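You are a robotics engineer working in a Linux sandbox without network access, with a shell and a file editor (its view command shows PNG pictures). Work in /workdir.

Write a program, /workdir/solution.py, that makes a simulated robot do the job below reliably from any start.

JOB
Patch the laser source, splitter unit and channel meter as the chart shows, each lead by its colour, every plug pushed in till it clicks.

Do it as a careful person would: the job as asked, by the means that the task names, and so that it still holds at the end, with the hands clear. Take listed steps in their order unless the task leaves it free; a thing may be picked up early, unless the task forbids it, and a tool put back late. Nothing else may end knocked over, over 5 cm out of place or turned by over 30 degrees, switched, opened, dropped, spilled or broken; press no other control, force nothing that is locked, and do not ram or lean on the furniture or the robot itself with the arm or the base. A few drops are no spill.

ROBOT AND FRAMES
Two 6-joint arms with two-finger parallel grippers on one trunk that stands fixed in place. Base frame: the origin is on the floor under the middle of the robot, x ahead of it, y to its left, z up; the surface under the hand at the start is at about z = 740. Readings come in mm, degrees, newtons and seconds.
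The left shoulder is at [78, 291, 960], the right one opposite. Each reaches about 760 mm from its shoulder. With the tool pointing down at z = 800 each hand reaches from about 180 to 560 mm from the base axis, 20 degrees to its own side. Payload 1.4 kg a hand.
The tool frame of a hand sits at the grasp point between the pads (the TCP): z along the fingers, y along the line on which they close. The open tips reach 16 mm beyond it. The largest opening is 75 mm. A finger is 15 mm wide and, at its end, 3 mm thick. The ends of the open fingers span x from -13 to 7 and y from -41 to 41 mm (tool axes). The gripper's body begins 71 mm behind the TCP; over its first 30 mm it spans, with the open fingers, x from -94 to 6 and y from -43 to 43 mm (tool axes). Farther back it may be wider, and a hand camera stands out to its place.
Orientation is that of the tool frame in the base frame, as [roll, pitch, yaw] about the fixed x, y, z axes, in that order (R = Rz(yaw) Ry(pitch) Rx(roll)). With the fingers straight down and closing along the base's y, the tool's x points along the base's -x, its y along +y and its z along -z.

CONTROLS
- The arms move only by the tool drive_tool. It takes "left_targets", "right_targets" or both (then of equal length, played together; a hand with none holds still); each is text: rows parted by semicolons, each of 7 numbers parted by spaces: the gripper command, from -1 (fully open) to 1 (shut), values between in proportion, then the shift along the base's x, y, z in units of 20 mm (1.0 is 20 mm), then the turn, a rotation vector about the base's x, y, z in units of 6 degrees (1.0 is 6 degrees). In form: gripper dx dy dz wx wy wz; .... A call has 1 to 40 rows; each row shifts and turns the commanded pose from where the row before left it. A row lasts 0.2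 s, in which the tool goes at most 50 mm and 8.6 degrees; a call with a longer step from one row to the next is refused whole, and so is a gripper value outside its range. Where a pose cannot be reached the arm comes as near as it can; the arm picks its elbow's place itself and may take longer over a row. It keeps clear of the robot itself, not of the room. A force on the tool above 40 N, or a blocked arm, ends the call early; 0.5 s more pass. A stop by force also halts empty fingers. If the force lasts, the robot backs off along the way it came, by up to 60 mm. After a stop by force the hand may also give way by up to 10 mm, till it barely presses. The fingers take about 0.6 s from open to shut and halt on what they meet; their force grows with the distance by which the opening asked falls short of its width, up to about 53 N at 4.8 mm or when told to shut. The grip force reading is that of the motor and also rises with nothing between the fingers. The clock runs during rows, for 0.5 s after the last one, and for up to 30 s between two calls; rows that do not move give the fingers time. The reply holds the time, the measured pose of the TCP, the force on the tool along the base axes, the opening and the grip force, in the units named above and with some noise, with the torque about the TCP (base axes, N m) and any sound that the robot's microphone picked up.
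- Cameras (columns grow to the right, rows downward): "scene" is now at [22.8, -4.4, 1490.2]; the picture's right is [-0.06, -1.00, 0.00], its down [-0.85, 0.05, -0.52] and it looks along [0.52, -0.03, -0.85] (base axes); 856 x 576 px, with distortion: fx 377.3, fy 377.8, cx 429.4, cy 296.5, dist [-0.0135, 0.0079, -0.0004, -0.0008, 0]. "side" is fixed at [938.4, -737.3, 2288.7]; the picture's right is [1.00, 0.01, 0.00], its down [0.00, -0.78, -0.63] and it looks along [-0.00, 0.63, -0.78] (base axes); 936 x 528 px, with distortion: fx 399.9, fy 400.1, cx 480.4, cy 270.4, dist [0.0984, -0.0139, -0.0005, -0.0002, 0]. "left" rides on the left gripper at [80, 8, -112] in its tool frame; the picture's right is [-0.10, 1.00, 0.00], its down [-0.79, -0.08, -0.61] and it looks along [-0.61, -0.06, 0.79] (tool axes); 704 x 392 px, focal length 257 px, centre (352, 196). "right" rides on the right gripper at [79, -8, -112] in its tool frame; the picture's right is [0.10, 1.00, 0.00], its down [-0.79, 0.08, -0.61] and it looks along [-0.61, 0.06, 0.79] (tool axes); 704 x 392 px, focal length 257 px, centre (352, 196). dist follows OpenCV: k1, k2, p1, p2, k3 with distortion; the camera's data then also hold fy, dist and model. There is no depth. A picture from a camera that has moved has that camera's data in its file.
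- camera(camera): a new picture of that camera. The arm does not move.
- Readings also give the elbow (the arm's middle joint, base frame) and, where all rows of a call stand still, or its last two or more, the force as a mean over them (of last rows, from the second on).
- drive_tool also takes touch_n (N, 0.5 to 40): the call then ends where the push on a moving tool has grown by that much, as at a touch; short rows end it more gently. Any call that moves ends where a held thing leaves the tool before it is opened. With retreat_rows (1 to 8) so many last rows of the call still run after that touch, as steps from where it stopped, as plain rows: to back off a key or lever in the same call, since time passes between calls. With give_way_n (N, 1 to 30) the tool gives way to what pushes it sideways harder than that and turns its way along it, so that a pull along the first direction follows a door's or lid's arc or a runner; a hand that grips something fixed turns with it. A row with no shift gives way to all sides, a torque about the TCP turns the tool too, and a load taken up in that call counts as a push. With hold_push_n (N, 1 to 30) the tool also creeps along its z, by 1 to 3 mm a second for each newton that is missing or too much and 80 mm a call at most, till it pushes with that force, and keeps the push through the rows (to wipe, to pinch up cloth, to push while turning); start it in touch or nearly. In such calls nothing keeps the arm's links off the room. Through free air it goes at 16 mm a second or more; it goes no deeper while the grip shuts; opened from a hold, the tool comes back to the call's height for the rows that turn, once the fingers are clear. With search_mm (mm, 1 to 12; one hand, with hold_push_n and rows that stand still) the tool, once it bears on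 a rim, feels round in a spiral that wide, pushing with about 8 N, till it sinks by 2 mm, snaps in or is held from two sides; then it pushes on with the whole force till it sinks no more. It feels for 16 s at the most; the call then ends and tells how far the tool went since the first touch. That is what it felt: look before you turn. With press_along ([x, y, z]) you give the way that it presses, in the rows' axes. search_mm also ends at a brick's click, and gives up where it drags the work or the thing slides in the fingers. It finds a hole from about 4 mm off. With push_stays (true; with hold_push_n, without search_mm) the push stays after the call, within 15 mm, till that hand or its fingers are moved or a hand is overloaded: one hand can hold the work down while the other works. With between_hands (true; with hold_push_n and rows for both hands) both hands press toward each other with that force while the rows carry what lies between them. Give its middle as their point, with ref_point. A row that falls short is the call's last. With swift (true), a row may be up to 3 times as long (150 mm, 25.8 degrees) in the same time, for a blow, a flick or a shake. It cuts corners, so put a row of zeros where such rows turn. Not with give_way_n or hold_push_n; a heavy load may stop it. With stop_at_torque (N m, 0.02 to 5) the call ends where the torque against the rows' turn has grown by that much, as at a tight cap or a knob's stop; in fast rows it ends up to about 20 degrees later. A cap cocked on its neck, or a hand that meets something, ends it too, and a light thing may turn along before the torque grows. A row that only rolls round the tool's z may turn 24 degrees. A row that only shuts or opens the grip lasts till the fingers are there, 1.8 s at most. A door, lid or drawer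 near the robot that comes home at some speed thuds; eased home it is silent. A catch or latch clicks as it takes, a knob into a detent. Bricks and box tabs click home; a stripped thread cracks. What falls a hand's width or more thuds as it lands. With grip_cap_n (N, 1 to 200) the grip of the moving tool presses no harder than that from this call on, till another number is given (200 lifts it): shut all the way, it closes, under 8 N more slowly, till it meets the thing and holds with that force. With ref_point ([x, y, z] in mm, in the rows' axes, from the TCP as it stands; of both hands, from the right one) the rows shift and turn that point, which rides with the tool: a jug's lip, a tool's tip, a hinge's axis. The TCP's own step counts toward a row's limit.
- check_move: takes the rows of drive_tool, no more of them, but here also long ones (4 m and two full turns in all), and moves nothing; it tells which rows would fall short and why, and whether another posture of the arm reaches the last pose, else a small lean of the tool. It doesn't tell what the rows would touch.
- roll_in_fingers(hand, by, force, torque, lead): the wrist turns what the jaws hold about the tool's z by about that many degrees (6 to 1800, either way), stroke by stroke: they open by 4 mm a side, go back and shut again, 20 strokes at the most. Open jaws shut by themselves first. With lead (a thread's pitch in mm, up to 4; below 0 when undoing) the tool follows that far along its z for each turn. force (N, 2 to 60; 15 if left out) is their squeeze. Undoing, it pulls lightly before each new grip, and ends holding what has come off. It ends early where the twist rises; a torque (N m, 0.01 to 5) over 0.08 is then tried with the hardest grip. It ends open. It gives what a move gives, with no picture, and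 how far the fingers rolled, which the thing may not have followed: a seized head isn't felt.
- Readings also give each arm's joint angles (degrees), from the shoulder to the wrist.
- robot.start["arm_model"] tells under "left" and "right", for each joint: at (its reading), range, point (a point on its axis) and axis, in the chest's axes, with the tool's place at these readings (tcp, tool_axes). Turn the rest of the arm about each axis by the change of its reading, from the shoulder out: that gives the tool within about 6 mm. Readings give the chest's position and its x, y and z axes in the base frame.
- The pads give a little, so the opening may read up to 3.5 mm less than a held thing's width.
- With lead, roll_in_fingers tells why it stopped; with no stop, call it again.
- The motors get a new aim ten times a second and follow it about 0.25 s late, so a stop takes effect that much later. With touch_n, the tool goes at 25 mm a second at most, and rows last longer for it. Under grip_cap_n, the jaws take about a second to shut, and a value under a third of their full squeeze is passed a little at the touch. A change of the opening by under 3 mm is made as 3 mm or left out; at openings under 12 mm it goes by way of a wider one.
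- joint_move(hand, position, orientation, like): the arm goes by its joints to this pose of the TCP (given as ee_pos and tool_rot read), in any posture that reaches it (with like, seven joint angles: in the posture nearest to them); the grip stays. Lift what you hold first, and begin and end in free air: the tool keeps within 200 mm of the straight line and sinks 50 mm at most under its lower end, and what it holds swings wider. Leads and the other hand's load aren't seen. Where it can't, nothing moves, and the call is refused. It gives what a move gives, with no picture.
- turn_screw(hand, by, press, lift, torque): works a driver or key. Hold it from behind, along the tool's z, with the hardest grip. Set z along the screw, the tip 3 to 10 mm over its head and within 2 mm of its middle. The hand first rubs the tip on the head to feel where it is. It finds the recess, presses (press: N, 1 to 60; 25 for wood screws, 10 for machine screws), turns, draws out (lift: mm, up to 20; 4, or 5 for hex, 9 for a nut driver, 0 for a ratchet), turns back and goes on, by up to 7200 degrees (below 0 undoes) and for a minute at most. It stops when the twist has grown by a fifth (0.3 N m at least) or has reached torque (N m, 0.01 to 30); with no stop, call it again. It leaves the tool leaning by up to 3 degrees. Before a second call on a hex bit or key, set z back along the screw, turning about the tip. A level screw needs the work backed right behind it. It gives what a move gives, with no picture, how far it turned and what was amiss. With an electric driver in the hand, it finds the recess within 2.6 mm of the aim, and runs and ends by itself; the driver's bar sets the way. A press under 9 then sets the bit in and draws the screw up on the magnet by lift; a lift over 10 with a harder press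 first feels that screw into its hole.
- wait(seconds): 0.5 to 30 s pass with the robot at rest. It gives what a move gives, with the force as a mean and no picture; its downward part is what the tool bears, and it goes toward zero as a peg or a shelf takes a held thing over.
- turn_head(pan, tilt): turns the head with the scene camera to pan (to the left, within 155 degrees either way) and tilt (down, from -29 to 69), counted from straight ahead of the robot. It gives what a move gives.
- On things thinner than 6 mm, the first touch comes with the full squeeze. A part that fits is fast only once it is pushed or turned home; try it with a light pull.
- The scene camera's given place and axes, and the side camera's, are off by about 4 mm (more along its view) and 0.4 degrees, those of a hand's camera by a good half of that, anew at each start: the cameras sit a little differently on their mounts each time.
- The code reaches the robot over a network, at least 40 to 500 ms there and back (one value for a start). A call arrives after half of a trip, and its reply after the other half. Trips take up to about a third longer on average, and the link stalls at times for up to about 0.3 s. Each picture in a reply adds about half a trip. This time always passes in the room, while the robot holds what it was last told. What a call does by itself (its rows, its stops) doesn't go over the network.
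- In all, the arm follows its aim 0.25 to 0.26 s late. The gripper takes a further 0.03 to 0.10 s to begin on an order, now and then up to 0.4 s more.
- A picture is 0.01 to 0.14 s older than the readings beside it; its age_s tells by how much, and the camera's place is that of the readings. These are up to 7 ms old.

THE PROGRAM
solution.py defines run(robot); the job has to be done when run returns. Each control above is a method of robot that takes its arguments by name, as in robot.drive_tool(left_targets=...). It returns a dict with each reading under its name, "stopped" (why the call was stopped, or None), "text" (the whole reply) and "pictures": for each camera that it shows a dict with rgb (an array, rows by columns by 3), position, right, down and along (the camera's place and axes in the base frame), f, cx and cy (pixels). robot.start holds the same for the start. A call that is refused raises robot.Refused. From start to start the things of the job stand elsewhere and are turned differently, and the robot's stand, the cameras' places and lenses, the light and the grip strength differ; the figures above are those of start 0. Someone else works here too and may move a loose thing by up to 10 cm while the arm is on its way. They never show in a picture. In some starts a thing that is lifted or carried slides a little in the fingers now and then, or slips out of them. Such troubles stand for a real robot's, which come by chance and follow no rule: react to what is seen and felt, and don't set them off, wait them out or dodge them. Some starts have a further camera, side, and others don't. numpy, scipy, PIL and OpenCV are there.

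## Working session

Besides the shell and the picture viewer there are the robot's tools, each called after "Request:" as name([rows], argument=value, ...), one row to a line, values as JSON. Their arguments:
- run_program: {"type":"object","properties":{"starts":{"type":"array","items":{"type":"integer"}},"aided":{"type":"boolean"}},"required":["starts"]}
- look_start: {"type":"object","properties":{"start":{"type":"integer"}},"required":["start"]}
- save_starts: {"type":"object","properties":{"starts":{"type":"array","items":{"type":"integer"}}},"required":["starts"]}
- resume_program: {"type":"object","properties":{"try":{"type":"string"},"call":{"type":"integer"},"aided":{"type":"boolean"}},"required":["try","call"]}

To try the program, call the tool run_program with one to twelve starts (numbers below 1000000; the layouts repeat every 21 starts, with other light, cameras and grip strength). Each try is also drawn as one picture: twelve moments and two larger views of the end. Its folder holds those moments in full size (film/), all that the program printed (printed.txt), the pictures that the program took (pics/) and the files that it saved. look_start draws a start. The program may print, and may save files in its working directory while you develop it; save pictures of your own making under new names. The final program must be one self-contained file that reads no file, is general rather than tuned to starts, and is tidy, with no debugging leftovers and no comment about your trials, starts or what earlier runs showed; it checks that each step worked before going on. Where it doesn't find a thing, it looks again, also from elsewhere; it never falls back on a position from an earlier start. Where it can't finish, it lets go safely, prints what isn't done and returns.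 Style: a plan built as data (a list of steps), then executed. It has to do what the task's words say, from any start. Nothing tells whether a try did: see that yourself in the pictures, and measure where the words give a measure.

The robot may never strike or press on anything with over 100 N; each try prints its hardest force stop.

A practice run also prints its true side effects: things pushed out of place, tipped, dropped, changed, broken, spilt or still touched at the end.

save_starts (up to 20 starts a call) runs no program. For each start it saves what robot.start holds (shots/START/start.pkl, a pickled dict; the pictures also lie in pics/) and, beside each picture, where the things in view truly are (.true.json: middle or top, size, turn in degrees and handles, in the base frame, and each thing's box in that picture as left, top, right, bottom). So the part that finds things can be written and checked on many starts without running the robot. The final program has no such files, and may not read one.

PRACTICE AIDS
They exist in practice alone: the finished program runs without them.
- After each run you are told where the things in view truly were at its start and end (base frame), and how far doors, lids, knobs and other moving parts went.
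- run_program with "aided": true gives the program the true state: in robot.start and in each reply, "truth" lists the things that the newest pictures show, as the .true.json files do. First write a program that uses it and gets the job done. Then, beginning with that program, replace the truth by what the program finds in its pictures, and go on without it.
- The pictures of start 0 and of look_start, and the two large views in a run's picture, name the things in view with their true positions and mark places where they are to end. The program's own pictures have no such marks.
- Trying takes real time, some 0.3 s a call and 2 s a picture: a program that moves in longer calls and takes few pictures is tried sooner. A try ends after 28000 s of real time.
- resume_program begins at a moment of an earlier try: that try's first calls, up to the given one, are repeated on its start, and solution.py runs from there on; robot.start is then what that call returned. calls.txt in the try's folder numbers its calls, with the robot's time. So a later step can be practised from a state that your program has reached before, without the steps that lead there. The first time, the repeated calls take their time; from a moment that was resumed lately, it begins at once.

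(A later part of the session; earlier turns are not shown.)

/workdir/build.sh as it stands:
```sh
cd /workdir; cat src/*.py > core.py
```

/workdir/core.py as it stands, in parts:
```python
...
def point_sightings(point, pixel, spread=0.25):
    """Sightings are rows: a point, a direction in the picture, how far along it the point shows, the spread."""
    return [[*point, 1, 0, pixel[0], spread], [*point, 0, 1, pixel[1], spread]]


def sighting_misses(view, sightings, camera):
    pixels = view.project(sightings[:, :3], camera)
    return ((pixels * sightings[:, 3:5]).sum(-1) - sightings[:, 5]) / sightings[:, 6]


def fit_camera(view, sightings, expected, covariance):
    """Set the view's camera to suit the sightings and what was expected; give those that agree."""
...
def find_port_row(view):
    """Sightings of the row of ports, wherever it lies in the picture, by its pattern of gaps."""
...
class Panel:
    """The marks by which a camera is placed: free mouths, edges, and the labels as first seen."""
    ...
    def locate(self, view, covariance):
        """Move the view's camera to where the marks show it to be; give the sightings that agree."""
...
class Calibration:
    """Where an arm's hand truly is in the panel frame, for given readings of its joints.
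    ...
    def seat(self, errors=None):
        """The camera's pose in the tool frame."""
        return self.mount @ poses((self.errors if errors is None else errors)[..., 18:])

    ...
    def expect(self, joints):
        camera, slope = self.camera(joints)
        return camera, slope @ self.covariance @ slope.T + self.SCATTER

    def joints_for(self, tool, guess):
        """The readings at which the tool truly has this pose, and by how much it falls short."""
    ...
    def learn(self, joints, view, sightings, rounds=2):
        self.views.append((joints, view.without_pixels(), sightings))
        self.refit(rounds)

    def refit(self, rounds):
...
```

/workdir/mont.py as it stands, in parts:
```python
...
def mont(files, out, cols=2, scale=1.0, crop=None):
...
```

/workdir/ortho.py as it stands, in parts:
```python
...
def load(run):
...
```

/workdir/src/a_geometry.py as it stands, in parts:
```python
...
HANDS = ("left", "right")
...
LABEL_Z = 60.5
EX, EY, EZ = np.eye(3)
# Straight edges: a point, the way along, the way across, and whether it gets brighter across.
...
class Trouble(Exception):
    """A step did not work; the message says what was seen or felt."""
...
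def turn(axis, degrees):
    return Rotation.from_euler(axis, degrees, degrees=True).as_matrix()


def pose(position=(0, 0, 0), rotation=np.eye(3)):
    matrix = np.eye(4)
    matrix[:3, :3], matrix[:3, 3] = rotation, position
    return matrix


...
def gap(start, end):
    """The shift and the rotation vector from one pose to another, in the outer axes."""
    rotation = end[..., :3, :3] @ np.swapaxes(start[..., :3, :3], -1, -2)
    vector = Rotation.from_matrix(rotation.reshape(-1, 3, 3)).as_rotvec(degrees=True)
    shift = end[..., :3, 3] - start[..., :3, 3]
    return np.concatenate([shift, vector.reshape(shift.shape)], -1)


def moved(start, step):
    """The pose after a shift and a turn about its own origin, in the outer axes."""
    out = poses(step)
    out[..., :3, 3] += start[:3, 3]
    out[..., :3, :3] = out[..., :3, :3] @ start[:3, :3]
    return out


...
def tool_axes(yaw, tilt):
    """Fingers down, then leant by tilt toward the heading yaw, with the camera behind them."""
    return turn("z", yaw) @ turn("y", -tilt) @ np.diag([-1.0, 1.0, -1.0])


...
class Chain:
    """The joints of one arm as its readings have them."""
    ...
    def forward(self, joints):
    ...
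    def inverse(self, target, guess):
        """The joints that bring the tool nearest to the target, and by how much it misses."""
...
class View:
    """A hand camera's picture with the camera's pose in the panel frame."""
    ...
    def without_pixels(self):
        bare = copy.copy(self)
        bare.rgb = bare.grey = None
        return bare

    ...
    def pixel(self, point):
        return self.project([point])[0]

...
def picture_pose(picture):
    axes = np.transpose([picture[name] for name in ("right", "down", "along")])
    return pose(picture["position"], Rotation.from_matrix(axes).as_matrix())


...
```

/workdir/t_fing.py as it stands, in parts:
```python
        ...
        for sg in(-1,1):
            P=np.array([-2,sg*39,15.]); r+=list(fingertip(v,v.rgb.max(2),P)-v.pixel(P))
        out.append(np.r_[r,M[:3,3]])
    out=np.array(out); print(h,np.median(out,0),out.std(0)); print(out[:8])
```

```bash
cd /workdir; sed -i 's/P=np.array(\[-2,sg\*39,15.\])/P=np.array([4.6,sg*39.4,15.])/; s/; print(out\[:8\])//' t_fing.py; python3 t_fing.py
cat > src/c_hand.py <<'E'


# ---------------------------------------------------------------- a hand

FINGERTIP = np.array([4.6, 39.4, 15.0])
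OPEN = 75.0
SHUT = 0.0
CLEAR_ROWS = 150


def fingertip_pixel(view, light, point):
    """Where the dark tip of a finger ends in a picture with a pale ground."""
    column, row = np.round(view.pixel(point)).astype(int)
    window = light[row - 14:row + 20, column - 16:column + 17]
    dark, pale = np.percentile(window[-6:], 20), np.median(window[:4])
    cover = np.clip((0.85 * pale + 0.15 * dark - window) / max(0.7 * (pale - dark), 1.0), 0, 1)
    count, parts = cv2.connectedComponents((cover > 0.5).astype(np.uint8))
    if count < 2 or pale < dark + 30 or not parts[-3:].any():
        return None
    finger = parts == 1 + np.argmax(np.bincount(parts[-3:].ravel())[1:])
    cover *= cv2.dilate(finger.astype(np.uint8), np.ones((3, 3)))
    rows = np.arange(len(cover))
    end = np.interp(10, np.cumsum(cover.sum(1)), rows + 0.5)
    widths = (np.clip(end - rows + 1.5, 0, 1)[:, None] * cover).sum(0)
    return np.array([column - 16 + widths @ np.arange(len(widths)) / widths.sum(), row - 14 + end])


class Link:
    """The robot, with its newest readings."""

    def __init__(self, robot):
        self.robot = robot
        self.readings = dict(robot.start)

    def call(self, control, **arguments):
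        reply = getattr(self.robot, control)(**arguments)
        self.readings.update(reply)
        return reply


class Hand:
    """One arm with its gripper and camera. Poses are true ones, in the panel frame."""

    def __init__(self, link, name, panel):
        self.link, self.name, self.panel = link, name, panel
        self.side = 1 if name == "left" else -1
        self.chain = Chain(link.robot.start, name)
        mount = np.linalg.inv(self.read_pose()) @ picture_pose(link.robot.start["pictures"][name])
        self.calibration = Calibration(self.chain, mount, PANEL_GUESS)
        self.command = self.read_pose()
        self.gape = OPEN

    def read(self, what):
        return self.link.readings[f"{self.name}_{what}"]

    def read_pose(self):
        return pose(self.read("ee_pos"), turn("xyz", self.read("tool_rot")))

    def joints(self):
        return self.chain.inverse(self.read_pose(), np.array(self.read("joint angles"))[Chain.JOINTS])[0]

    def tool(self):
        return self.calibration.tool(self.joints())

    def look(self, learn=True):
        """A new picture, placed by the panel's marks where it shows enough of them."""
        picture = self.link.call("camera", camera=self.name)["pictures"][self.name]
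        joints = self.joints()
        camera, covariance = self.calibration.expect(joints)
        view = View(picture, camera)
        sightings = self.panel.locate(view, covariance) if self.calibration.views else None
        view.joints, view.placed = joints, sightings is not None
        if view.placed and learn:
            self.calibration.learn(joints, view, sightings)
        return view

    def drive(self, commands, rest=0, **options):
        """Run through these commanded poses, one a row, and stand still for some rows."""
        grip = 1 - 2 * self.gape / OPEN
        track = np.array([self.command] + list(commands) + [commands[-1] if len(commands) else self.command] * rest)
        steps = gap(track[:-1], track[1:]) / [20, 20, 20, 6, 6, 6]
        for first in range(0, len(steps), 40):
            rows = ";".join(" ".join(f"{value:.4f}" for value in (grip, *step)) for step in steps[first:first + 40])
            reply = self.link.call("drive_tool", **{f"{self.name}_targets": rows}, **options)
            self.command = track[min(first + 40, len(steps))]
            off = gap(self.read_pose(), self.command)
            if reply["stopped"] or np.linalg.norm(off[:3]) > 20 or np.linalg.norm(off[3:]) > 6:
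                self.command = self.read_pose()
                break
        return reply

    def line(self, end, speed=30.0, start=None):
        """Commanded poses along a straight line, at so many mm a row."""
        start = self.command if start is None else start
        step = gap(start, end)
        count = int(np.ceil(max(np.linalg.norm(step[:3]) / speed, np.linalg.norm(step[3:]) / 7.0, 1)))
        return list(moved(start, np.outer(np.arange(1, count + 1) / count, step)))

    def solve(self, tool, guess=None):
        """The joints' readings for a true pose, or None if it is out of reach."""
        joints, miss = self.calibration.joints_for(tool, self.joints() if guess is None else guess)
        return joints if miss < 1 else None

    def go(self, *tools, speed=30.0, **options):
        route, joints = [], self.joints()
        for tool in tools:
            joints = self.solve(tool, joints)
            if joints is None:
                raise Trouble(f"the {self.name} hand cannot reach a pose on its way")
            route += self.line(self.chain.forward(joints), speed, route[-1] if route else None)
        return self.drive(route, **options)

    def set_gape(self, gape, **options):
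        self.gape = gape
        return self.drive([], rest=3, **options)
E
sed -i 's/^EX, EY, EZ = np.eye(3)/EX, EY, EZ = np.eye(3)\nPANEL_GUESS = np.array([500.0, 0.0, 740.0])/' src/a_geometry.py; sh build.sh
cat > dev.py <<'E'
import sys,pickle,os,numpy as np
np.set_printoptions(precision=2,suppress=True,linewidth=200)
_f=open('dev.txt','w')
def P(*a): print(*a,file=_f,flush=True)
E
cat > solution.py <<'E'
import sys; sys.path.insert(0,'/workdir')
from core import *
from dev import P
import pickle
def calib(h):
    h.go(pose((-160,h.side*60,170),tool_axes(0,38)))
    v=h.look(); cal=h.calibration; cam,cov=cal.expect(v.joints)
    s=fit_camera(v,find_port_row(v),cam,cov); cal.learn(v.joints,v,s,4); vs=[]
    for p,yaw,tilt in[((-130,20,140),0,38),((-90,90,110),0,35),((-90,-40,110),0,35),((-150,0,110),-30,25),((-150,0,110),30,25),((-200,0,130),0,20)]:
        h.go(pose(np.array(p)*[1,h.side,1]+[0,-50,0],tool_axes(yaw*h.side,tilt))); v=h.look(); P(v.placed,cal.errors); vs.append(v)
    light=np.percentile([v.rgb.max(2) for v in vs],80,axis=0); v=vs[-1].without_pixels(); v.camera=cal.mount; s=[]
    for sg in(-1,1):
        pt=FINGERTIP*[1,sg,1]; s+=point_sightings(pt,fingertip_pixel(v,light,pt),0.7)
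    cal.finger_sightings=(v,np.array(s)); P('fing',sighting_misses(v,np.array(s),cal.seat())); cal.refit(2); P(cal.errors,sighting_misses(v,np.array(s),cal.seat()))
def run(robot):
    link=Link(robot); panel=Panel(); L,R=[Hand(link,n,panel) for n in HANDS]
    R.go(pose((-250,-400,240),tool_axes(0,0)))
    calib(L); h=L; rng=np.random.default_rng(0); log=[]
    def rec(tag):
        q=h.joints(); qc=h.chain.inverse(h.command,q)[0]; P(tag,'q-qc',q-qc,'tool',gap(h.command,h.read_pose()))
    for k in range(4):
        T=pose((-70,rng.uniform(-70,160),100),tool_axes(0,30)); h.go(T); rec('go')
        for amp,dec,n in((1.0,0.85,20),(0.7,0.9,30),(1.0,0.7,10)):
            h.go(moved(T,np.r_[rng.normal(size=3)*10,0,0,0])); h.go(T); rec('go')
            qc=h.chain.inverse(h.command,h.joints())[0]
            h.drive([h.chain.forward(qc+amp*dec**i*(-1)**(i//2)*np.array([1,1,1,1.5,1.5,1.5])) for i in range(n)]+[h.command]); rec('  dither %g'%dec)
        h.go(moved(T,np.r_[rng.normal(size=3)*10,0,0,0])); h.go(T)
        for i in range(8):
            e=gap(h.tool(),T); P('    int',e); h.drive([moved(h.command,e*0.6)])
    qc=h.chain.inverse(h.command,h.joints())[0]
    for sg in(1,-1,-1,1):
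        for i in range(8):
            qc=qc+sg*0.1; h.drive([h.chain.forward(qc)]); rec('step %d'%sg)
E
```

```text
left [   0.95   -1.2     1.22   -1.16   79.3     7.49 -112.17] [3.92 3.   3.62 3.04 0.63 0.64 0.22]
right [   0.37    0.11    0.94    0.53   79.42   -7.79 -111.82] [1.91 3.04 2.56 2.57 0.34 0.35 0.13]
```

Request:
run_program(starts=[0])

```text
start 0: the program ran to its end; ended at 156 s after 127 calls; force stops 0; side effects: none; picture: runs/006_start0/film.png
truly, at the start (base frame, mm): red test lead middle [316.0, -101.0, 742.0]; red test plug middle [286.0, 126.0, 745.0], turned 7.0 degrees; red test plug middle [345.0, -327.0, 745.0], turned -173.0 degrees; yellow test lead middle [359.0, 3.0, 742.0]; yellow test plug middle [360.0, 231.0, 745.0], turned -1.0 degrees; yellow test plug middle [350.0, -225.0, 745.0], turned 179.0 degrees; blue test lead middle [351.0, 94.0, 743.0]; blue test plug middle [324.0, 320.0, 745.0], turned 7.0 degrees; blue test plug middle [381.0, -130.0, 745.0], turned -180.0 degrees; green test lead middle [462.0, 110.0, 742.0]; green test plug middle [499.0, 335.0, 745.0], turned -9.0 degrees; green test plug middle [425.0, -115.0, 745.0], turned 176.0 degrees; orange test lead middle [435.0, 103.0, 743.0]; orange test plug middle [386.0, 327.0, 745.0], turned 12.0 degrees; orange test plug middle [482.0, -121.0, 745.0], turned -170.0 degrees
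truly, at the end (base frame, mm): red test lead middle [316.0, -101.0, 742.0]; red test plug middle [286.0, 126.0, 745.0], turned 7.0 degrees; red test plug middle [345.0, -327.0, 745.0], turned -173.0 degrees; yellow test lead middle [359.0, 3.0, 742.0]; yellow test plug middle [360.0, 231.0, 745.0], turned -1.0 degrees; yellow test plug middle [350.0, -225.0, 745.0], turned 179.0 degrees; blue test lead middle [351.0, 94.0, 743.0]; blue test plug middle [324.0, 320.0, 745.0], turned 7.0 degrees; blue test plug middle [381.0, -130.0, 745.0], turned -180.0 degrees; green test lead middle [462.0, 110.0, 742.0]; green test plug middle [499.0, 335.0, 745.0], turned -9.0 degrees; green test plug middle [425.0, -115.0, 745.0], turned 176.0 degrees; orange test lead middle [435.0, 103.0, 743.0]; orange test plug middle [386.0, 327.0, 745.0], turned 12.0 degrees; orange test plug middle [482.0, -121.0, 745.0], turned -170.0 degrees; splice deck middle [360.0, -690.0, 746.0], turned -93.0 degrees
```

```bash
cd /workdir; cat runs/$(ls runs | tail -1)/dev.txt
```

```text
True [-23.05 -75.55  -5.08  -0.21   0.12   0.58  -0.02  -0.19  -0.38  -3.65  -0.97   4.28   0.     0.     0.     0.    -0.     0.    -0.13  -0.21   0.18  -0.05   0.    -0.05]
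True [-23.73 -73.73  -4.72   0.18  -0.14   0.6   -0.02   0.14  -0.82  -3.53  -1.3    4.63   0.     0.     0.     0.    -0.01  -0.    -0.02  -0.15   0.05  -0.06   0.02  -0.04]
True [-25.26 -75.18  -4.28   0.23  -0.26   0.94  -0.03   0.32  -0.73  -3.82  -1.56   4.41   0.    -0.01   0.     0.    -0.01   0.     0.01   0.52   0.21  -0.09   0.01  -0.04]
True [-26.14 -70.85  -3.62   0.3   -0.36   0.78  -0.03   0.17  -0.56  -3.83  -1.49   4.64   0.    -0.     0.     0.02  -0.    -0.    -3.52   0.29   2.45   0.05  -0.07   0.02]
True [-25.54 -69.8   -4.16   0.33  -0.37   0.72  -0.03   0.17  -0.42  -4.    -1.45   4.75   0.    -0.    -0.01  -0.01  -0.01  -0.    -4.36   1.67   2.22   0.05  -0.12   0.02]
True [-24.56 -69.66  -4.05   0.34  -0.4    0.62  -0.02   0.13  -0.26  -4.08  -1.44   4.87   0.    -0.01  -0.01  -0.01  -0.02  -0.    -4.11   1.96   2.05   0.02  -0.11   0.02]
fing [ 2.8  -8.14 -0.08 -7.73]
[-24.19 -70.08   0.62   0.31  -0.47   0.53  -0.02   0.19   0.01  -4.46  -1.42   5.     0.    -0.01  -0.02  -0.06  -0.04  -0.    -3.62  -1.1    3.7    0.08  -0.1    0.08] [ 0.44 -0.37 -0.22 -0.13]
go q-qc [ 0.2   0.01 -0.24  0.15  0.38  0.63] tool [ 0.68 -1.15  1.09  0.01 -0.25  0.51]
go q-qc [ 0.01  0.02  0.48 -0.25  0.21  0.32] tool [-1.72  1.11 -2.13  0.14  0.14  0.36]
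  dither 0.85 q-qc [-0.07  0.29  0.1  -0.25 -0.04 -0.05] tool [-0.12  0.51 -2.23  0.05  0.15  0.01]
go q-qc [-0.15 -0.2  -0.02  0.27 -0.   -0.04] tool [-0.13  1.23  1.17  0.04  0.05  0.11]
  dither 0.9 q-qc [-0.19  0.26 -0.03 -0.23 -0.15 -0.18] tool [ 0.87  0.73 -1.43 -0.05  0.06 -0.03]
go q-qc [ 0.05  0.53 -0.41 -0.37  0.03  0.01] tool [ 2.61 -1.49 -1.21 -0.09 -0.24 -0.03]
  dither 0.7 q-qc [-0.08  0.15  0.34 -0.35  0.02 -0.14] tool [-0.79  1.11 -2.31  0.14  0.14 -0.04]
    int [ 0.54 -0.33  5.38 -0.16 -0.44 -0.16]
    int [ 0.27  0.61  1.89 -0.16 -0.44 -0.06]
    int [-1.26 -0.16 -2.12  0.2   0.42 -0.22]
    int [ 0.36  0.2  -1.23 -0.01  0.25  0.08]
    int [ 0.17  0.4  -1.24 -0.01  0.25  0.18]
    int [ 0.82 -0.3  -1.43 -0.05 -0.14  0.09]
    int [ 0.28 -0.41 -0.16 -0.16 -0.33  0.04]
    int [-1.17 -0.18 -0.09  0.16  0.24  0.08]
go q-qc [-0.51  0.06 -0.06 -0.43 -0.56 -0.52] tool [ 3.07  1.26 -0.16 -0.44  0.04 -0.14]
go q-qc [-0.01  0.13 -0.06 -0.17  0.11 -0.13] tool [ 0.79 -0.06 -0.56  0.08 -0.13 -0.07]
  dither 0.85 q-qc [ 0.04  0.18  0.13 -0.14  0.11 -0.02] tool [-0.41  0.34 -1.86  0.19  0.06 -0.02]
go q-qc [ 0.   -0.3   0.51 -0.02  0.13  0.04] tool [-1.44  1.66 -0.08  0.19  0.06  0.08]
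  dither 0.9 q-qc [-0.08  0.14  0.03 -0.13 -0.12  0.01] tool [ 0.26  0.16 -1.18 -0.07  0.1   0.04]
go q-qc [-0.42 -0.68  0.78 -0.5  -0.19 -0.23] tool [ 1.06  3.13  1.8  -0.29 -0.18  0.15]
  dither 0.7 q-qc [-0.09  0.07  0.17 -0.05  0.13  0.05] tool [-0.04  1.43 -1.3   0.19  0.06  0.18]
    int [-0.02 -1.37  0.63 -0.11 -0.18 -0.24]
    int [ 0.02  0.56 -0.29 -0.   -0.1  -0.19]
    int [-0.65  0.84 -0.16  0.    0.12  0.11]
    int [-0.39 -0.58  0.7  -0.1  -0.07 -0.04]
    int [ 0.02 -0.37  1.1  -0.11 -0.07  0.06]
    int [ 0.13 -0.37  1.1  -0.11 -0.07  0.06]
    int [-0.19 -0.68  0.9  -0.1  -0.07 -0.04]
    int [ 0.33  0.05  1.21 -0.11 -0.07  0.06]
go q-qc [ 0.04  0.45  0.36 -0.64  0.35  0.26] tool [-0.61  0.7  -3.78  0.23  0.09  0.34]
go q-qc [ 0.07 -0.18  0.61 -0.59  0.31  0.09] tool [-1.1   0.6  -1.08  0.2  -0.21  0.14]
  dither 0.85 q-qc [-0.09  0.41 -0.19  0.12  0.18  0.15] tool [-0.    1.   -1.78  0.17  0.3   0.3 ]
go q-qc [ 0.08  0.04  0.04 -0.13  0.24  0.19] tool [ 0.2  -0.01 -0.28  0.12 -0.1   0.2 ]
  dither 0.9 q-qc [-0.16  0.3  -0.07 -0.12 -0.13  0.07] tool [ 0.4   0.59 -1.48 -0.13  0.13  0.17]
go q-qc [-0.23  0.48 -0.07 -0.31 -0.15 -0.18] tool [ 0.89  1.11 -2.37 -0.04  0.12  0.01]
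  dither 0.7 q-qc [-0.16  0.35  0.15 -0.68 -0.01  0.06] tool [ 1.19  0.81 -2.17 -0.07 -0.18  0.21]
    int [ 1.45 -1.65  1.22  0.04 -0.22 -0.31]
    int [-0.02 -0.32  0.57  0.06 -0.02 -0.21]
    int [-0.1  -0.53  0.47 -0.05 -0.01  0.04]
    int [-0.09 -0.11  0.47 -0.05 -0.01  0.14]
    int [-0.09 -0.01  0.48 -0.05 -0.01  0.14]
    int [-0.18  0.3   0.58 -0.05 -0.01  0.14]
    int [-0.41  0.61  0.38  0.07 -0.03 -0.21]
    int [-0.11  0.41  0.38  0.07 -0.03 -0.21]
go q-qc [-0.42 -0.08 -0.01  0.06 -0.37 -0.31] tool [ 1.04  2.08  0.46 -0.17  0.16  0.01]
go q-qc [-0.27 -0.26  0.69 -0.03 -0.16 -0.09] tool [-2.27  3.37 -1.54  0.13  0.43  0.14]
  dither 0.85 q-qc [-0.15  0.15  0.02 -0.1   0.1  -0.12] tool [ 0.63  1.37 -1.04  0.17  0.02  0.08]
go q-qc [-0.4   0.63 -0.18 -0.33  0.02 -0.43] tool [ 2.42  2.5  -3.35  0.28  0.11  0.03]
  dither 0.9 q-qc [-0.17  0.38  0.05 -0.03 -0.01  0.2 ] tool [-0.28  1.5  -2.95  0.12  0.33  0.34]
go q-qc [-0.32  0.03 -0.51  0.09 -0.19 -0.1 ] tool [ 3.13  0.27  2.06 -0.31 -0.22  0.16]
  dither 0.7 q-qc [-0.11  0.37  0.23 -0.43  0.02  0.03] tool [ 0.03  0.97 -3.34  0.09  0.13  0.14]
    int [-2.72 -2.24  3.25  0.09  0.07 -0.14]
    int [ 0.25  0.21  2.03  0.1  -0.06 -0.04]
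    int [ 0.84 -0.17  1.9  -0.01 -0.24 -0.09]
    int [ 0.9  -2.1   1.33 -0.11 -0.33 -0.24]
    int [ 0.24  0.25 -0.15 -0.11 -0.33 -0.04]
    int [-0.49  0.95 -1.59 -0.03  0.26 -0.05]
    int [-0.41  0.44 -1.17 -0.05  0.16 -0.05]
    int [-0.31  0.44 -1.17 -0.05  0.16 -0.05]
step 1 q-qc [-0.22  0.28  0.05 -0.23  0.16  0.04] tool [ 1.04  1.83 -1.95  0.16 -0.    0.31]
step 1 q-qc [-0.34  0.18  0.25 -0.31  0.03 -0.02] tool [ 0.71  2.64 -2.21  0.1   0.09  0.33]
step 1 q-qc [-0.26  0.07  0.48 -0.51 -0.06 -0.1 ] tool [-0.02  2.14 -2.38  0.02  0.08  0.15]
step 1 q-qc [-0.31 -0.12  0.52 -0.65 -0.15 -0.15] tool [ 0.66  1.94 -1.15 -0.18 -0.12  0.12]
step 1 q-qc [-0.22 -0.1   0.14 -0.01 -0.21 -0.25] tool [ 0.03  1.43 -0.04 -0.04  0.15 -0.07]
step 1 q-qc [-0.31 -0.27  0.15 -0.24 -0.27 -0.34] tool [ 1.31  1.22  1.27 -0.26 -0.15 -0.1 ]
step 1 q-qc [-0.34 -0.25  0.29 -0.21 -0.32 -0.29] tool [ 0.49  1.8   0.47 -0.22  0.03 -0.03]
step 1 q-qc [-0.33 -0.31  0.24 -0.41 -0.41 -0.38] tool [ 1.37  0.87  1.17 -0.42 -0.16 -0.16]
step -1 q-qc [-0.27 -0.11  0.29 -0.27 -0.37 -0.31] tool [ 0.09  1.3  -0.53 -0.21  0.13 -0.13]
step -1 q-qc [-0.16 -0.02  0.31 -0.38 -0.2  -0.15] tool [ 0.01  0.82 -1.13 -0.14  0.04 -0.05]
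step -1 q-qc [-0.13  0.16  0.32 -0.19 -0.17 -0.11] tool [-1.07  1.33 -2.54  0.07  0.33 -0.03]
step -1 q-qc [-0.06  0.12  0.45 -0.2  -0.05  0.02] tool [-1.74  1.44 -2.85  0.15  0.34  0.05]
step -1 q-qc [-0.08  0.38 -0.12  0.28 -0.04  0.25] tool [-0.82  0.94 -2.38  0.16  0.46  0.29]
step -1 q-qc [0.07 0.46 0.03 0.24 0.09 0.29] tool [-1.99  0.74 -3.61  0.34  0.56  0.22]
step -1 q-qc [ 0.02  0.64 -0.16  0.36  0.03  0.3 ] tool [-1.66  0.73 -4.15  0.34  0.68  0.26]
step -1 q-qc [ 0.03  0.68 -0.09 -0.11  0.13  0.37] tool [-0.34  0.11 -4.29  0.19  0.32  0.35]
step -1 q-qc [ 0.08  0.81 -0.13  0.09  0.21  0.42] tool [-1.1   0.39 -5.15  0.39  0.52  0.38]
step -1 q-qc [-0.02  0.76 -0.08  0.12  0.08  0.01] tool [-1.17  1.16 -5.11  0.48  0.63  0.06]
step -1 q-qc [ 0.06  0.84 -0.07 -0.1   0.22  0.19] tool [-0.74  0.52 -5.58  0.44  0.46  0.2 ]
step -1 q-qc [-0.01  0.96 -0.34  0.03  0.09  0.17] tool [ 0.1   0.18 -5.25  0.34  0.5   0.19]
step -1 q-qc [-0.05  1.04 -0.66  0.33  0.16  0.18] tool [ 0.84  0.34 -4.53  0.42  0.51  0.27]
step -1 q-qc [ 0.05  1.09 -0.51  0.33  0.3   0.26] tool [-0.22  0.49 -5.62  0.6   0.62  0.3 ]
step -1 q-qc [ 0.02  1.14 -0.59  0.39  0.28  0.28] tool [ 0.02  0.53 -5.62  0.58  0.65  0.34]
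step -1 q-qc [-0.09  0.67 -0.16 -0.19  0.16 -0.08] tool [ 0.87  0.86 -3.82  0.33  0.2   0.08]
step 1 q-qc [-0.1   0.46 -0.23 -0.19  0.1  -0.09] tool [ 1.52  0.33 -2.02  0.14 -0.01  0.05]
step 1 q-qc [-0.1   0.45 -0.3  -0.18  0.01 -0.16] tool [ 1.78 -0.01 -1.62  0.07 -0.02 -0.03]
step 1 q-qc [-0.18  0.31 -0.25 -0.1  -0.18 -0.36] tool [ 1.54  0.34 -0.93  0.    0.06 -0.21]
step 1 q-qc [-0.37  0.26 -0.21 -0.29 -0.32 -0.44] tool [ 2.6   0.98 -0.65 -0.17 -0.04 -0.14]
step 1 q-qc [-0.45  0.19 -0.31  0.09 -0.09 -0.05] tool [ 2.46  2.22  0.02 -0.06  0.02  0.37]
step 1 q-qc [-0.42  0.1  -0.09 -0.43 -0.14 -0.14] tool [ 3.13  1.46  0.09 -0.27 -0.28  0.24]
step 1 q-qc [-0.22  0.   -0.28 -0.1  -0.   -0.08] tool [ 2.6   0.39  1.45 -0.17 -0.32  0.15]
step 1 q-qc [-0.21  0.03 -0.15 -0.38 -0.16 -0.31] tool [ 2.56 -0.09  0.81 -0.25 -0.33 -0.13]
```

```bash
cd /workdir
python3 - <<'E'
s=open('/workdir/solution.py').read()
open('/workdir/exp_common.py','w').write(s[:s.index('def run(')].replace("P(v.placed,cal.errors); ","").replace("P('fing',sighting_misses(v,np.array(s),cal.seat())); ",""))
E
cat > solution.py <<'E'
import sys; sys.path.insert(0,'/workdir')
from exp_common import *
def run(robot):
    link=Link(robot); panel=Panel(); L,R=[Hand(link,n,panel) for n in HANDS]
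    R.go(pose((-250,-400,240),tool_axes(0,0)))
    calib(L); h=L; O=np.array([505.3,74.5,740]); out=[]
    c=np.array([360,231,745.])-O; c=c+[0,8,0]
    for yaw,tilt,back,ht in((0,42,70,58),(20,42,70,58),(-30,42,70,58),(0,10,15,120),(50,40,70,60),(90,30,100,80),(-70,40,70,60)):
        cam=c+turn('z',yaw)@[-back,0,0]+[0,0,ht]; Rr=tool_axes(yaw,tilt); T=pose(cam-Rr@h.calibration.seat()[:3,3],Rr); P(T[:3,3])
        if T[2,3]<26: T[2,3]=26
        try:
            h.go(moved(h.tool(),[0,0,max(0,100-h.tool()[2,3]),0,0,0]),pose([*T[:2,3],100],Rr)); h.go(T); v=h.look(); out.append(v); P(v.placed)
        except Trouble as e: P(e)
    pickle.dump((out,c-[0,8,0]),open('views.pkl','wb'))
E
```

```text
(no output)
```

Request:
run_program(starts=[0], aided=true)

```text
start 0: the program ran to its end; ended at 46 s after 36 calls; force stops 0; side effects: none; picture: runs/007_start0/film.png
truly, at the start (base frame, mm): red test lead middle [316.0, -101.0, 742.0]; red test plug middle [286.0, 126.0, 745.0], turned 7.0 degrees; red test plug middle [345.0, -327.0, 745.0], turned -173.0 degrees; yellow test lead middle [359.0, 3.0, 742.0]; yellow test plug middle [360.0, 231.0, 745.0], turned -1.0 degrees; yellow test plug middle [350.0, -225.0, 745.0], turned 179.0 degrees; blue test lead middle [351.0, 94.0, 743.0]; blue test plug middle [324.0, 320.0, 745.0], turned 7.0 degrees; blue test plug middle [381.0, -130.0, 745.0], turned -180.0 degrees; green test lead middle [462.0, 110.0, 742.0]; green test plug middle [499.0, 335.0, 745.0], turned -9.0 degrees; green test plug middle [425.0, -115.0, 745.0], turned 176.0 degrees; orange test lead middle [435.0, 103.0, 743.0]; orange test plug middle [386.0, 327.0, 745.0], turned 12.0 degrees; orange test plug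 middle [482.0, -121.0, 745.0], turned -170.0 degrees
truly, at the end (base frame, mm): red test lead middle [316.0, -101.0, 742.0]; red test plug middle [286.0, 126.0, 745.0], turned 7.0 degrees; red test plug middle [345.0, -327.0, 745.0], turned -173.0 degrees; yellow test lead middle [359.0, 3.0, 742.0]; yellow test plug middle [360.0, 231.0, 745.0], turned -1.0 degrees; yellow test plug middle [350.0, -225.0, 745.0], turned 179.0 degrees; blue test lead middle [351.0, 94.0, 743.0]; blue test plug middle [324.0, 320.0, 745.0], turned 7.0 degrees; blue test plug middle [381.0, -130.0, 745.0], turned -180.0 degrees; green test lead middle [462.0, 110.0, 742.0]; green test plug middle [499.0, 335.0, 745.0], turned -9.0 degrees; green test plug middle [425.0, -115.0, 745.0], turned 176.0 degrees; orange test lead middle [435.0, 103.0, 743.0]; orange test plug middle [386.0, 327.0, 745.0], turned 12.0 degrees; orange test plug middle [482.0, -121.0, 745.0], turned -170.0 degrees; splice deck middle [360.0, -690.0, 746.0], turned -93.0 degrees
```

```bash
cd /workdir; R=runs/$(ls runs | tail -1); cat $R/dev.txt; python3 -c "
import pickle; from core import *; from mont import *
V,c=pickle.load(open('$R/views.pkl','rb')); ims=[]
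for v in V:
    u=v.pixel(c+[0,4,0]).astype(int); im=cv2.copyMakeBorder(v.rgb[:,:,::-1].astype(np.uint8),100,100,100,100,0); ims.append(im[u[1]+50:u[1]+150,u[0]:u[0]+200])
mont(ims,'v/a.png',2,4)"
```

```text
[-23.35 -71.59   5.1    0.34  -0.36   0.14  -0.     0.1    1.    -5.33  -1.15   4.6    0.    -0.01  -0.04  -0.1   -0.02   0.    -3.18  -0.     6.13   0.     0.27  -0.65] [ 2.64  3.28 -1.36 -3.01]
[-87.26 159.68  34.08]
True
[-89.01 179.82  34.04]
True
[-97.1  131.15  33.99]
True
[-66.61 159.75  31.97]
False
[-104.61  205.61   31.28]
False
[-140.55  184.35   29.62]
False
[-130.04  108.7    31.28]
True
```

View /workdir/v/a.png

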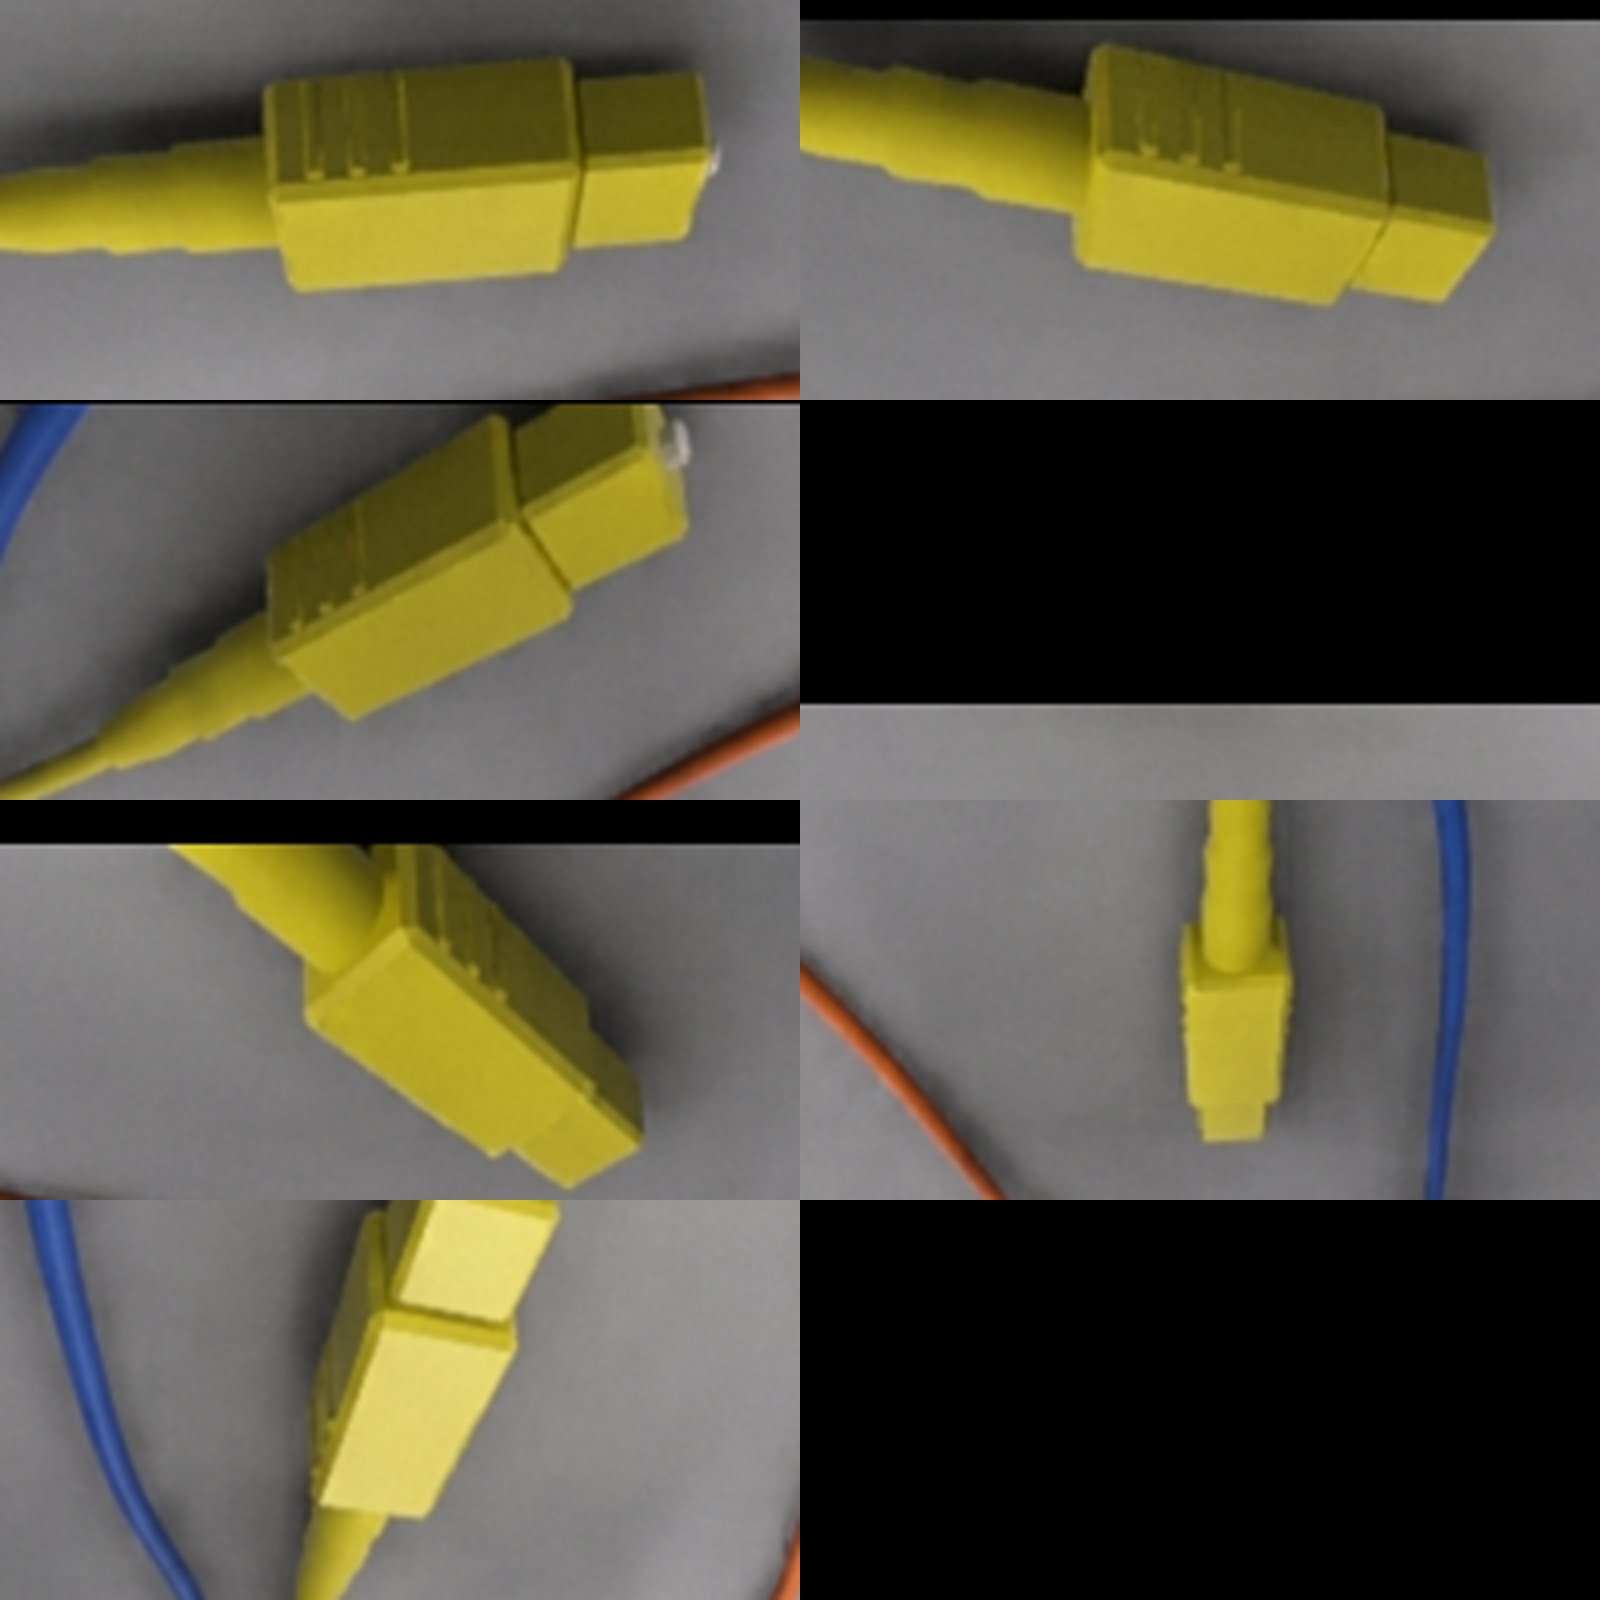

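```bash
cd /workdir; cat > t_hue.py <<'E'
import pickle,json
from core import *
np.set_printoptions(precision=2,suppress=True,linewidth=220)
cols=['red','orange','yellow','green','blue']
for i in range(0,21):
    s=pickle.load(open(f'shots/{i}/start.pkl','rb'))
    for h in ('left','right')[i%2:][:1]:
        rgb=s['pictures'][h]['rgb'].astype(np.float32); tr=json.load(open(f'shots/{i}/pics/000_{h}.true.json'))['things']
        g=np.median(rgb[60:150,200:500].reshape(-1,3),0); w=rgb*(g.mean()/g)
        a=w[...,0]-0.5*(w[...,1]+w[...,2]); b=0.866*(w[...,1]-w[...,2]); ch=np.hypot(a,b); hue=np.degrees(np.arctan2(b,a)); sat=ch/(w.max(2)+8)
        o=f'{i:2d}{h[0]} {g} '
        for c in cols:
            H=[];S=[]
            for t in tr:
                if t['name']==c+' test plug' and 'box' in t:
                    x0,y0,x1,y1=t['box']; ss=sat[y0:y1+1,x0:x1+1]; m=ss>max(0.2,0.7*ss.max()); H+=list(hue[y0:y1+1,x0:x1+1][m]); S+=list(ss[m])
            o+=f'| {np.percentile(H,10):.0f} {np.median(H):.0f} {np.percentile(H,90):.0f} s{np.median(S):.2f}' if H else '| -'
        print(o)
E
python3 t_hue.py
```

```text
 0l [166. 163. 165.] | 1 2 3 s0.64| 19 22 24 s0.55| 55 56 58 s0.57| 140 142 144 s0.46| -139 -137 -135 s0.53
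 1r [188. 185. 181.] | 1 2 2 s0.70| 19 23 25 s0.62| 55 58 61 s0.60| 141 144 145 s0.54| -140 -138 -136 s0.56
 2l [171. 173. 174.] | 1 2 2 s0.62| 19 22 24 s0.60| 55 56 57 s0.64| 141 143 144 s0.51| -137 -136 -135 s0.53
 3r [163. 168. 174.] | 1 2 4 s0.66| 18 20 24 s0.59| 55 57 57 s0.59| 140 142 145 s0.49| -139 -137 -135 s0.52
 4l [175. 179. 183.] | 1 2 4 s0.71| 18 21 23 s0.65| 55 56 57 s0.68| 140 145 146 s0.59| -139 -138 -136 s0.61
 5r [169. 172. 178.] | 1 2 2 s0.67| 18 21 26 s0.59| 55 57 58 s0.57| 142 144 145 s0.52| -139 -138 -136 s0.54
 6l [167. 177. 183.] | 1 2 2 s0.72| 19 21 24 s0.61| 55 56 56 s0.67| 141 143 146 s0.51| -139 -138 -137 s0.55
 7r [161. 161. 167.] | 1 1 2 s0.69| 16 19 22 s0.63| 54 56 56 s0.68| 142 145 146 s0.55| -138 -137 -135 s0.57
 8l [182. 184. 187.] | 1 2 2 s0.61| 17 21 24 s0.53| 55 57 59 s0.57| 141 144 145 s0.51| -137 -136 -134 s0.52
 9r [179. 175. 171.] | 1 2 2 s0.72| 18 21 24 s0.61| 56 60 61 s0.68| 142 144 145 s0.52| -139 -138 -135 s0.57
10l [156. 159. 161.] | 1 2 2 s0.74| 17 20 22 s0.64| 55 56 56 s0.70| 143 145 146 s0.58| -139 -138 -136 s0.58
11r [205. 209. 214.] | 1 2 2 s0.70| 18 21 23 s0.66| 53 56 58 s0.63| 140 143 145 s0.48| -142 -139 -137 s0.54
12l [172. 173. 171.] | 1 2 2 s0.71| 17 20 22 s0.57| 54 56 57 s0.64| 141 144 146 s0.52| -138 -137 -135 s0.55
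13r [151. 151. 153.] | 1 2 2 s0.70| 19 21 23 s0.65| 55 56 57 s0.65| 142 144 146 s0.57| -139 -138 -136 s0.57
14l [165. 168. 164.] | 1 2 2 s0.69| 18 20 21 s0.62| 55 56 56 s0.71| 141 143 145 s0.54| -138 -137 -134 s0.50
15r [170. 169. 168.] | 1 2 2 s0.71| 18 21 23 s0.69| 54 56 57 s0.68| 142 145 146 s0.57| -138 -137 -135 s0.61
16l [174. 170. 167.] | 2 2 3 s0.67| 18 22 23 s0.62| 54 56 58 s0.65| 141 142 144 s0.51| -138 -137 -136 s0.55
17r [162. 165. 164.] | 2 2 3 s0.70| 18 22 23 s0.64| 55 56 57 s0.66| 141 142 144 s0.51| -139 -138 -137 s0.58
18l [159. 164. 161.] | 1 2 3 s0.74| 18 21 23 s0.62| 54 56 57 s0.67| 140 142 144 s0.57| -139 -138 -136 s0.56
19r [166. 169. 169.] | 1 2 3 s0.63| 19 22 24 s0.58| 56 57 58 s0.62| 141 144 146 s0.53| -138 -137 -135 s0.49
20l [196. 195. 201.] | 1 2 3 s0.54| 17 19 22 s0.57| 56 60 60 s0.54| 143 144 145 s0.52| -139 -137 -135 s0.46
```

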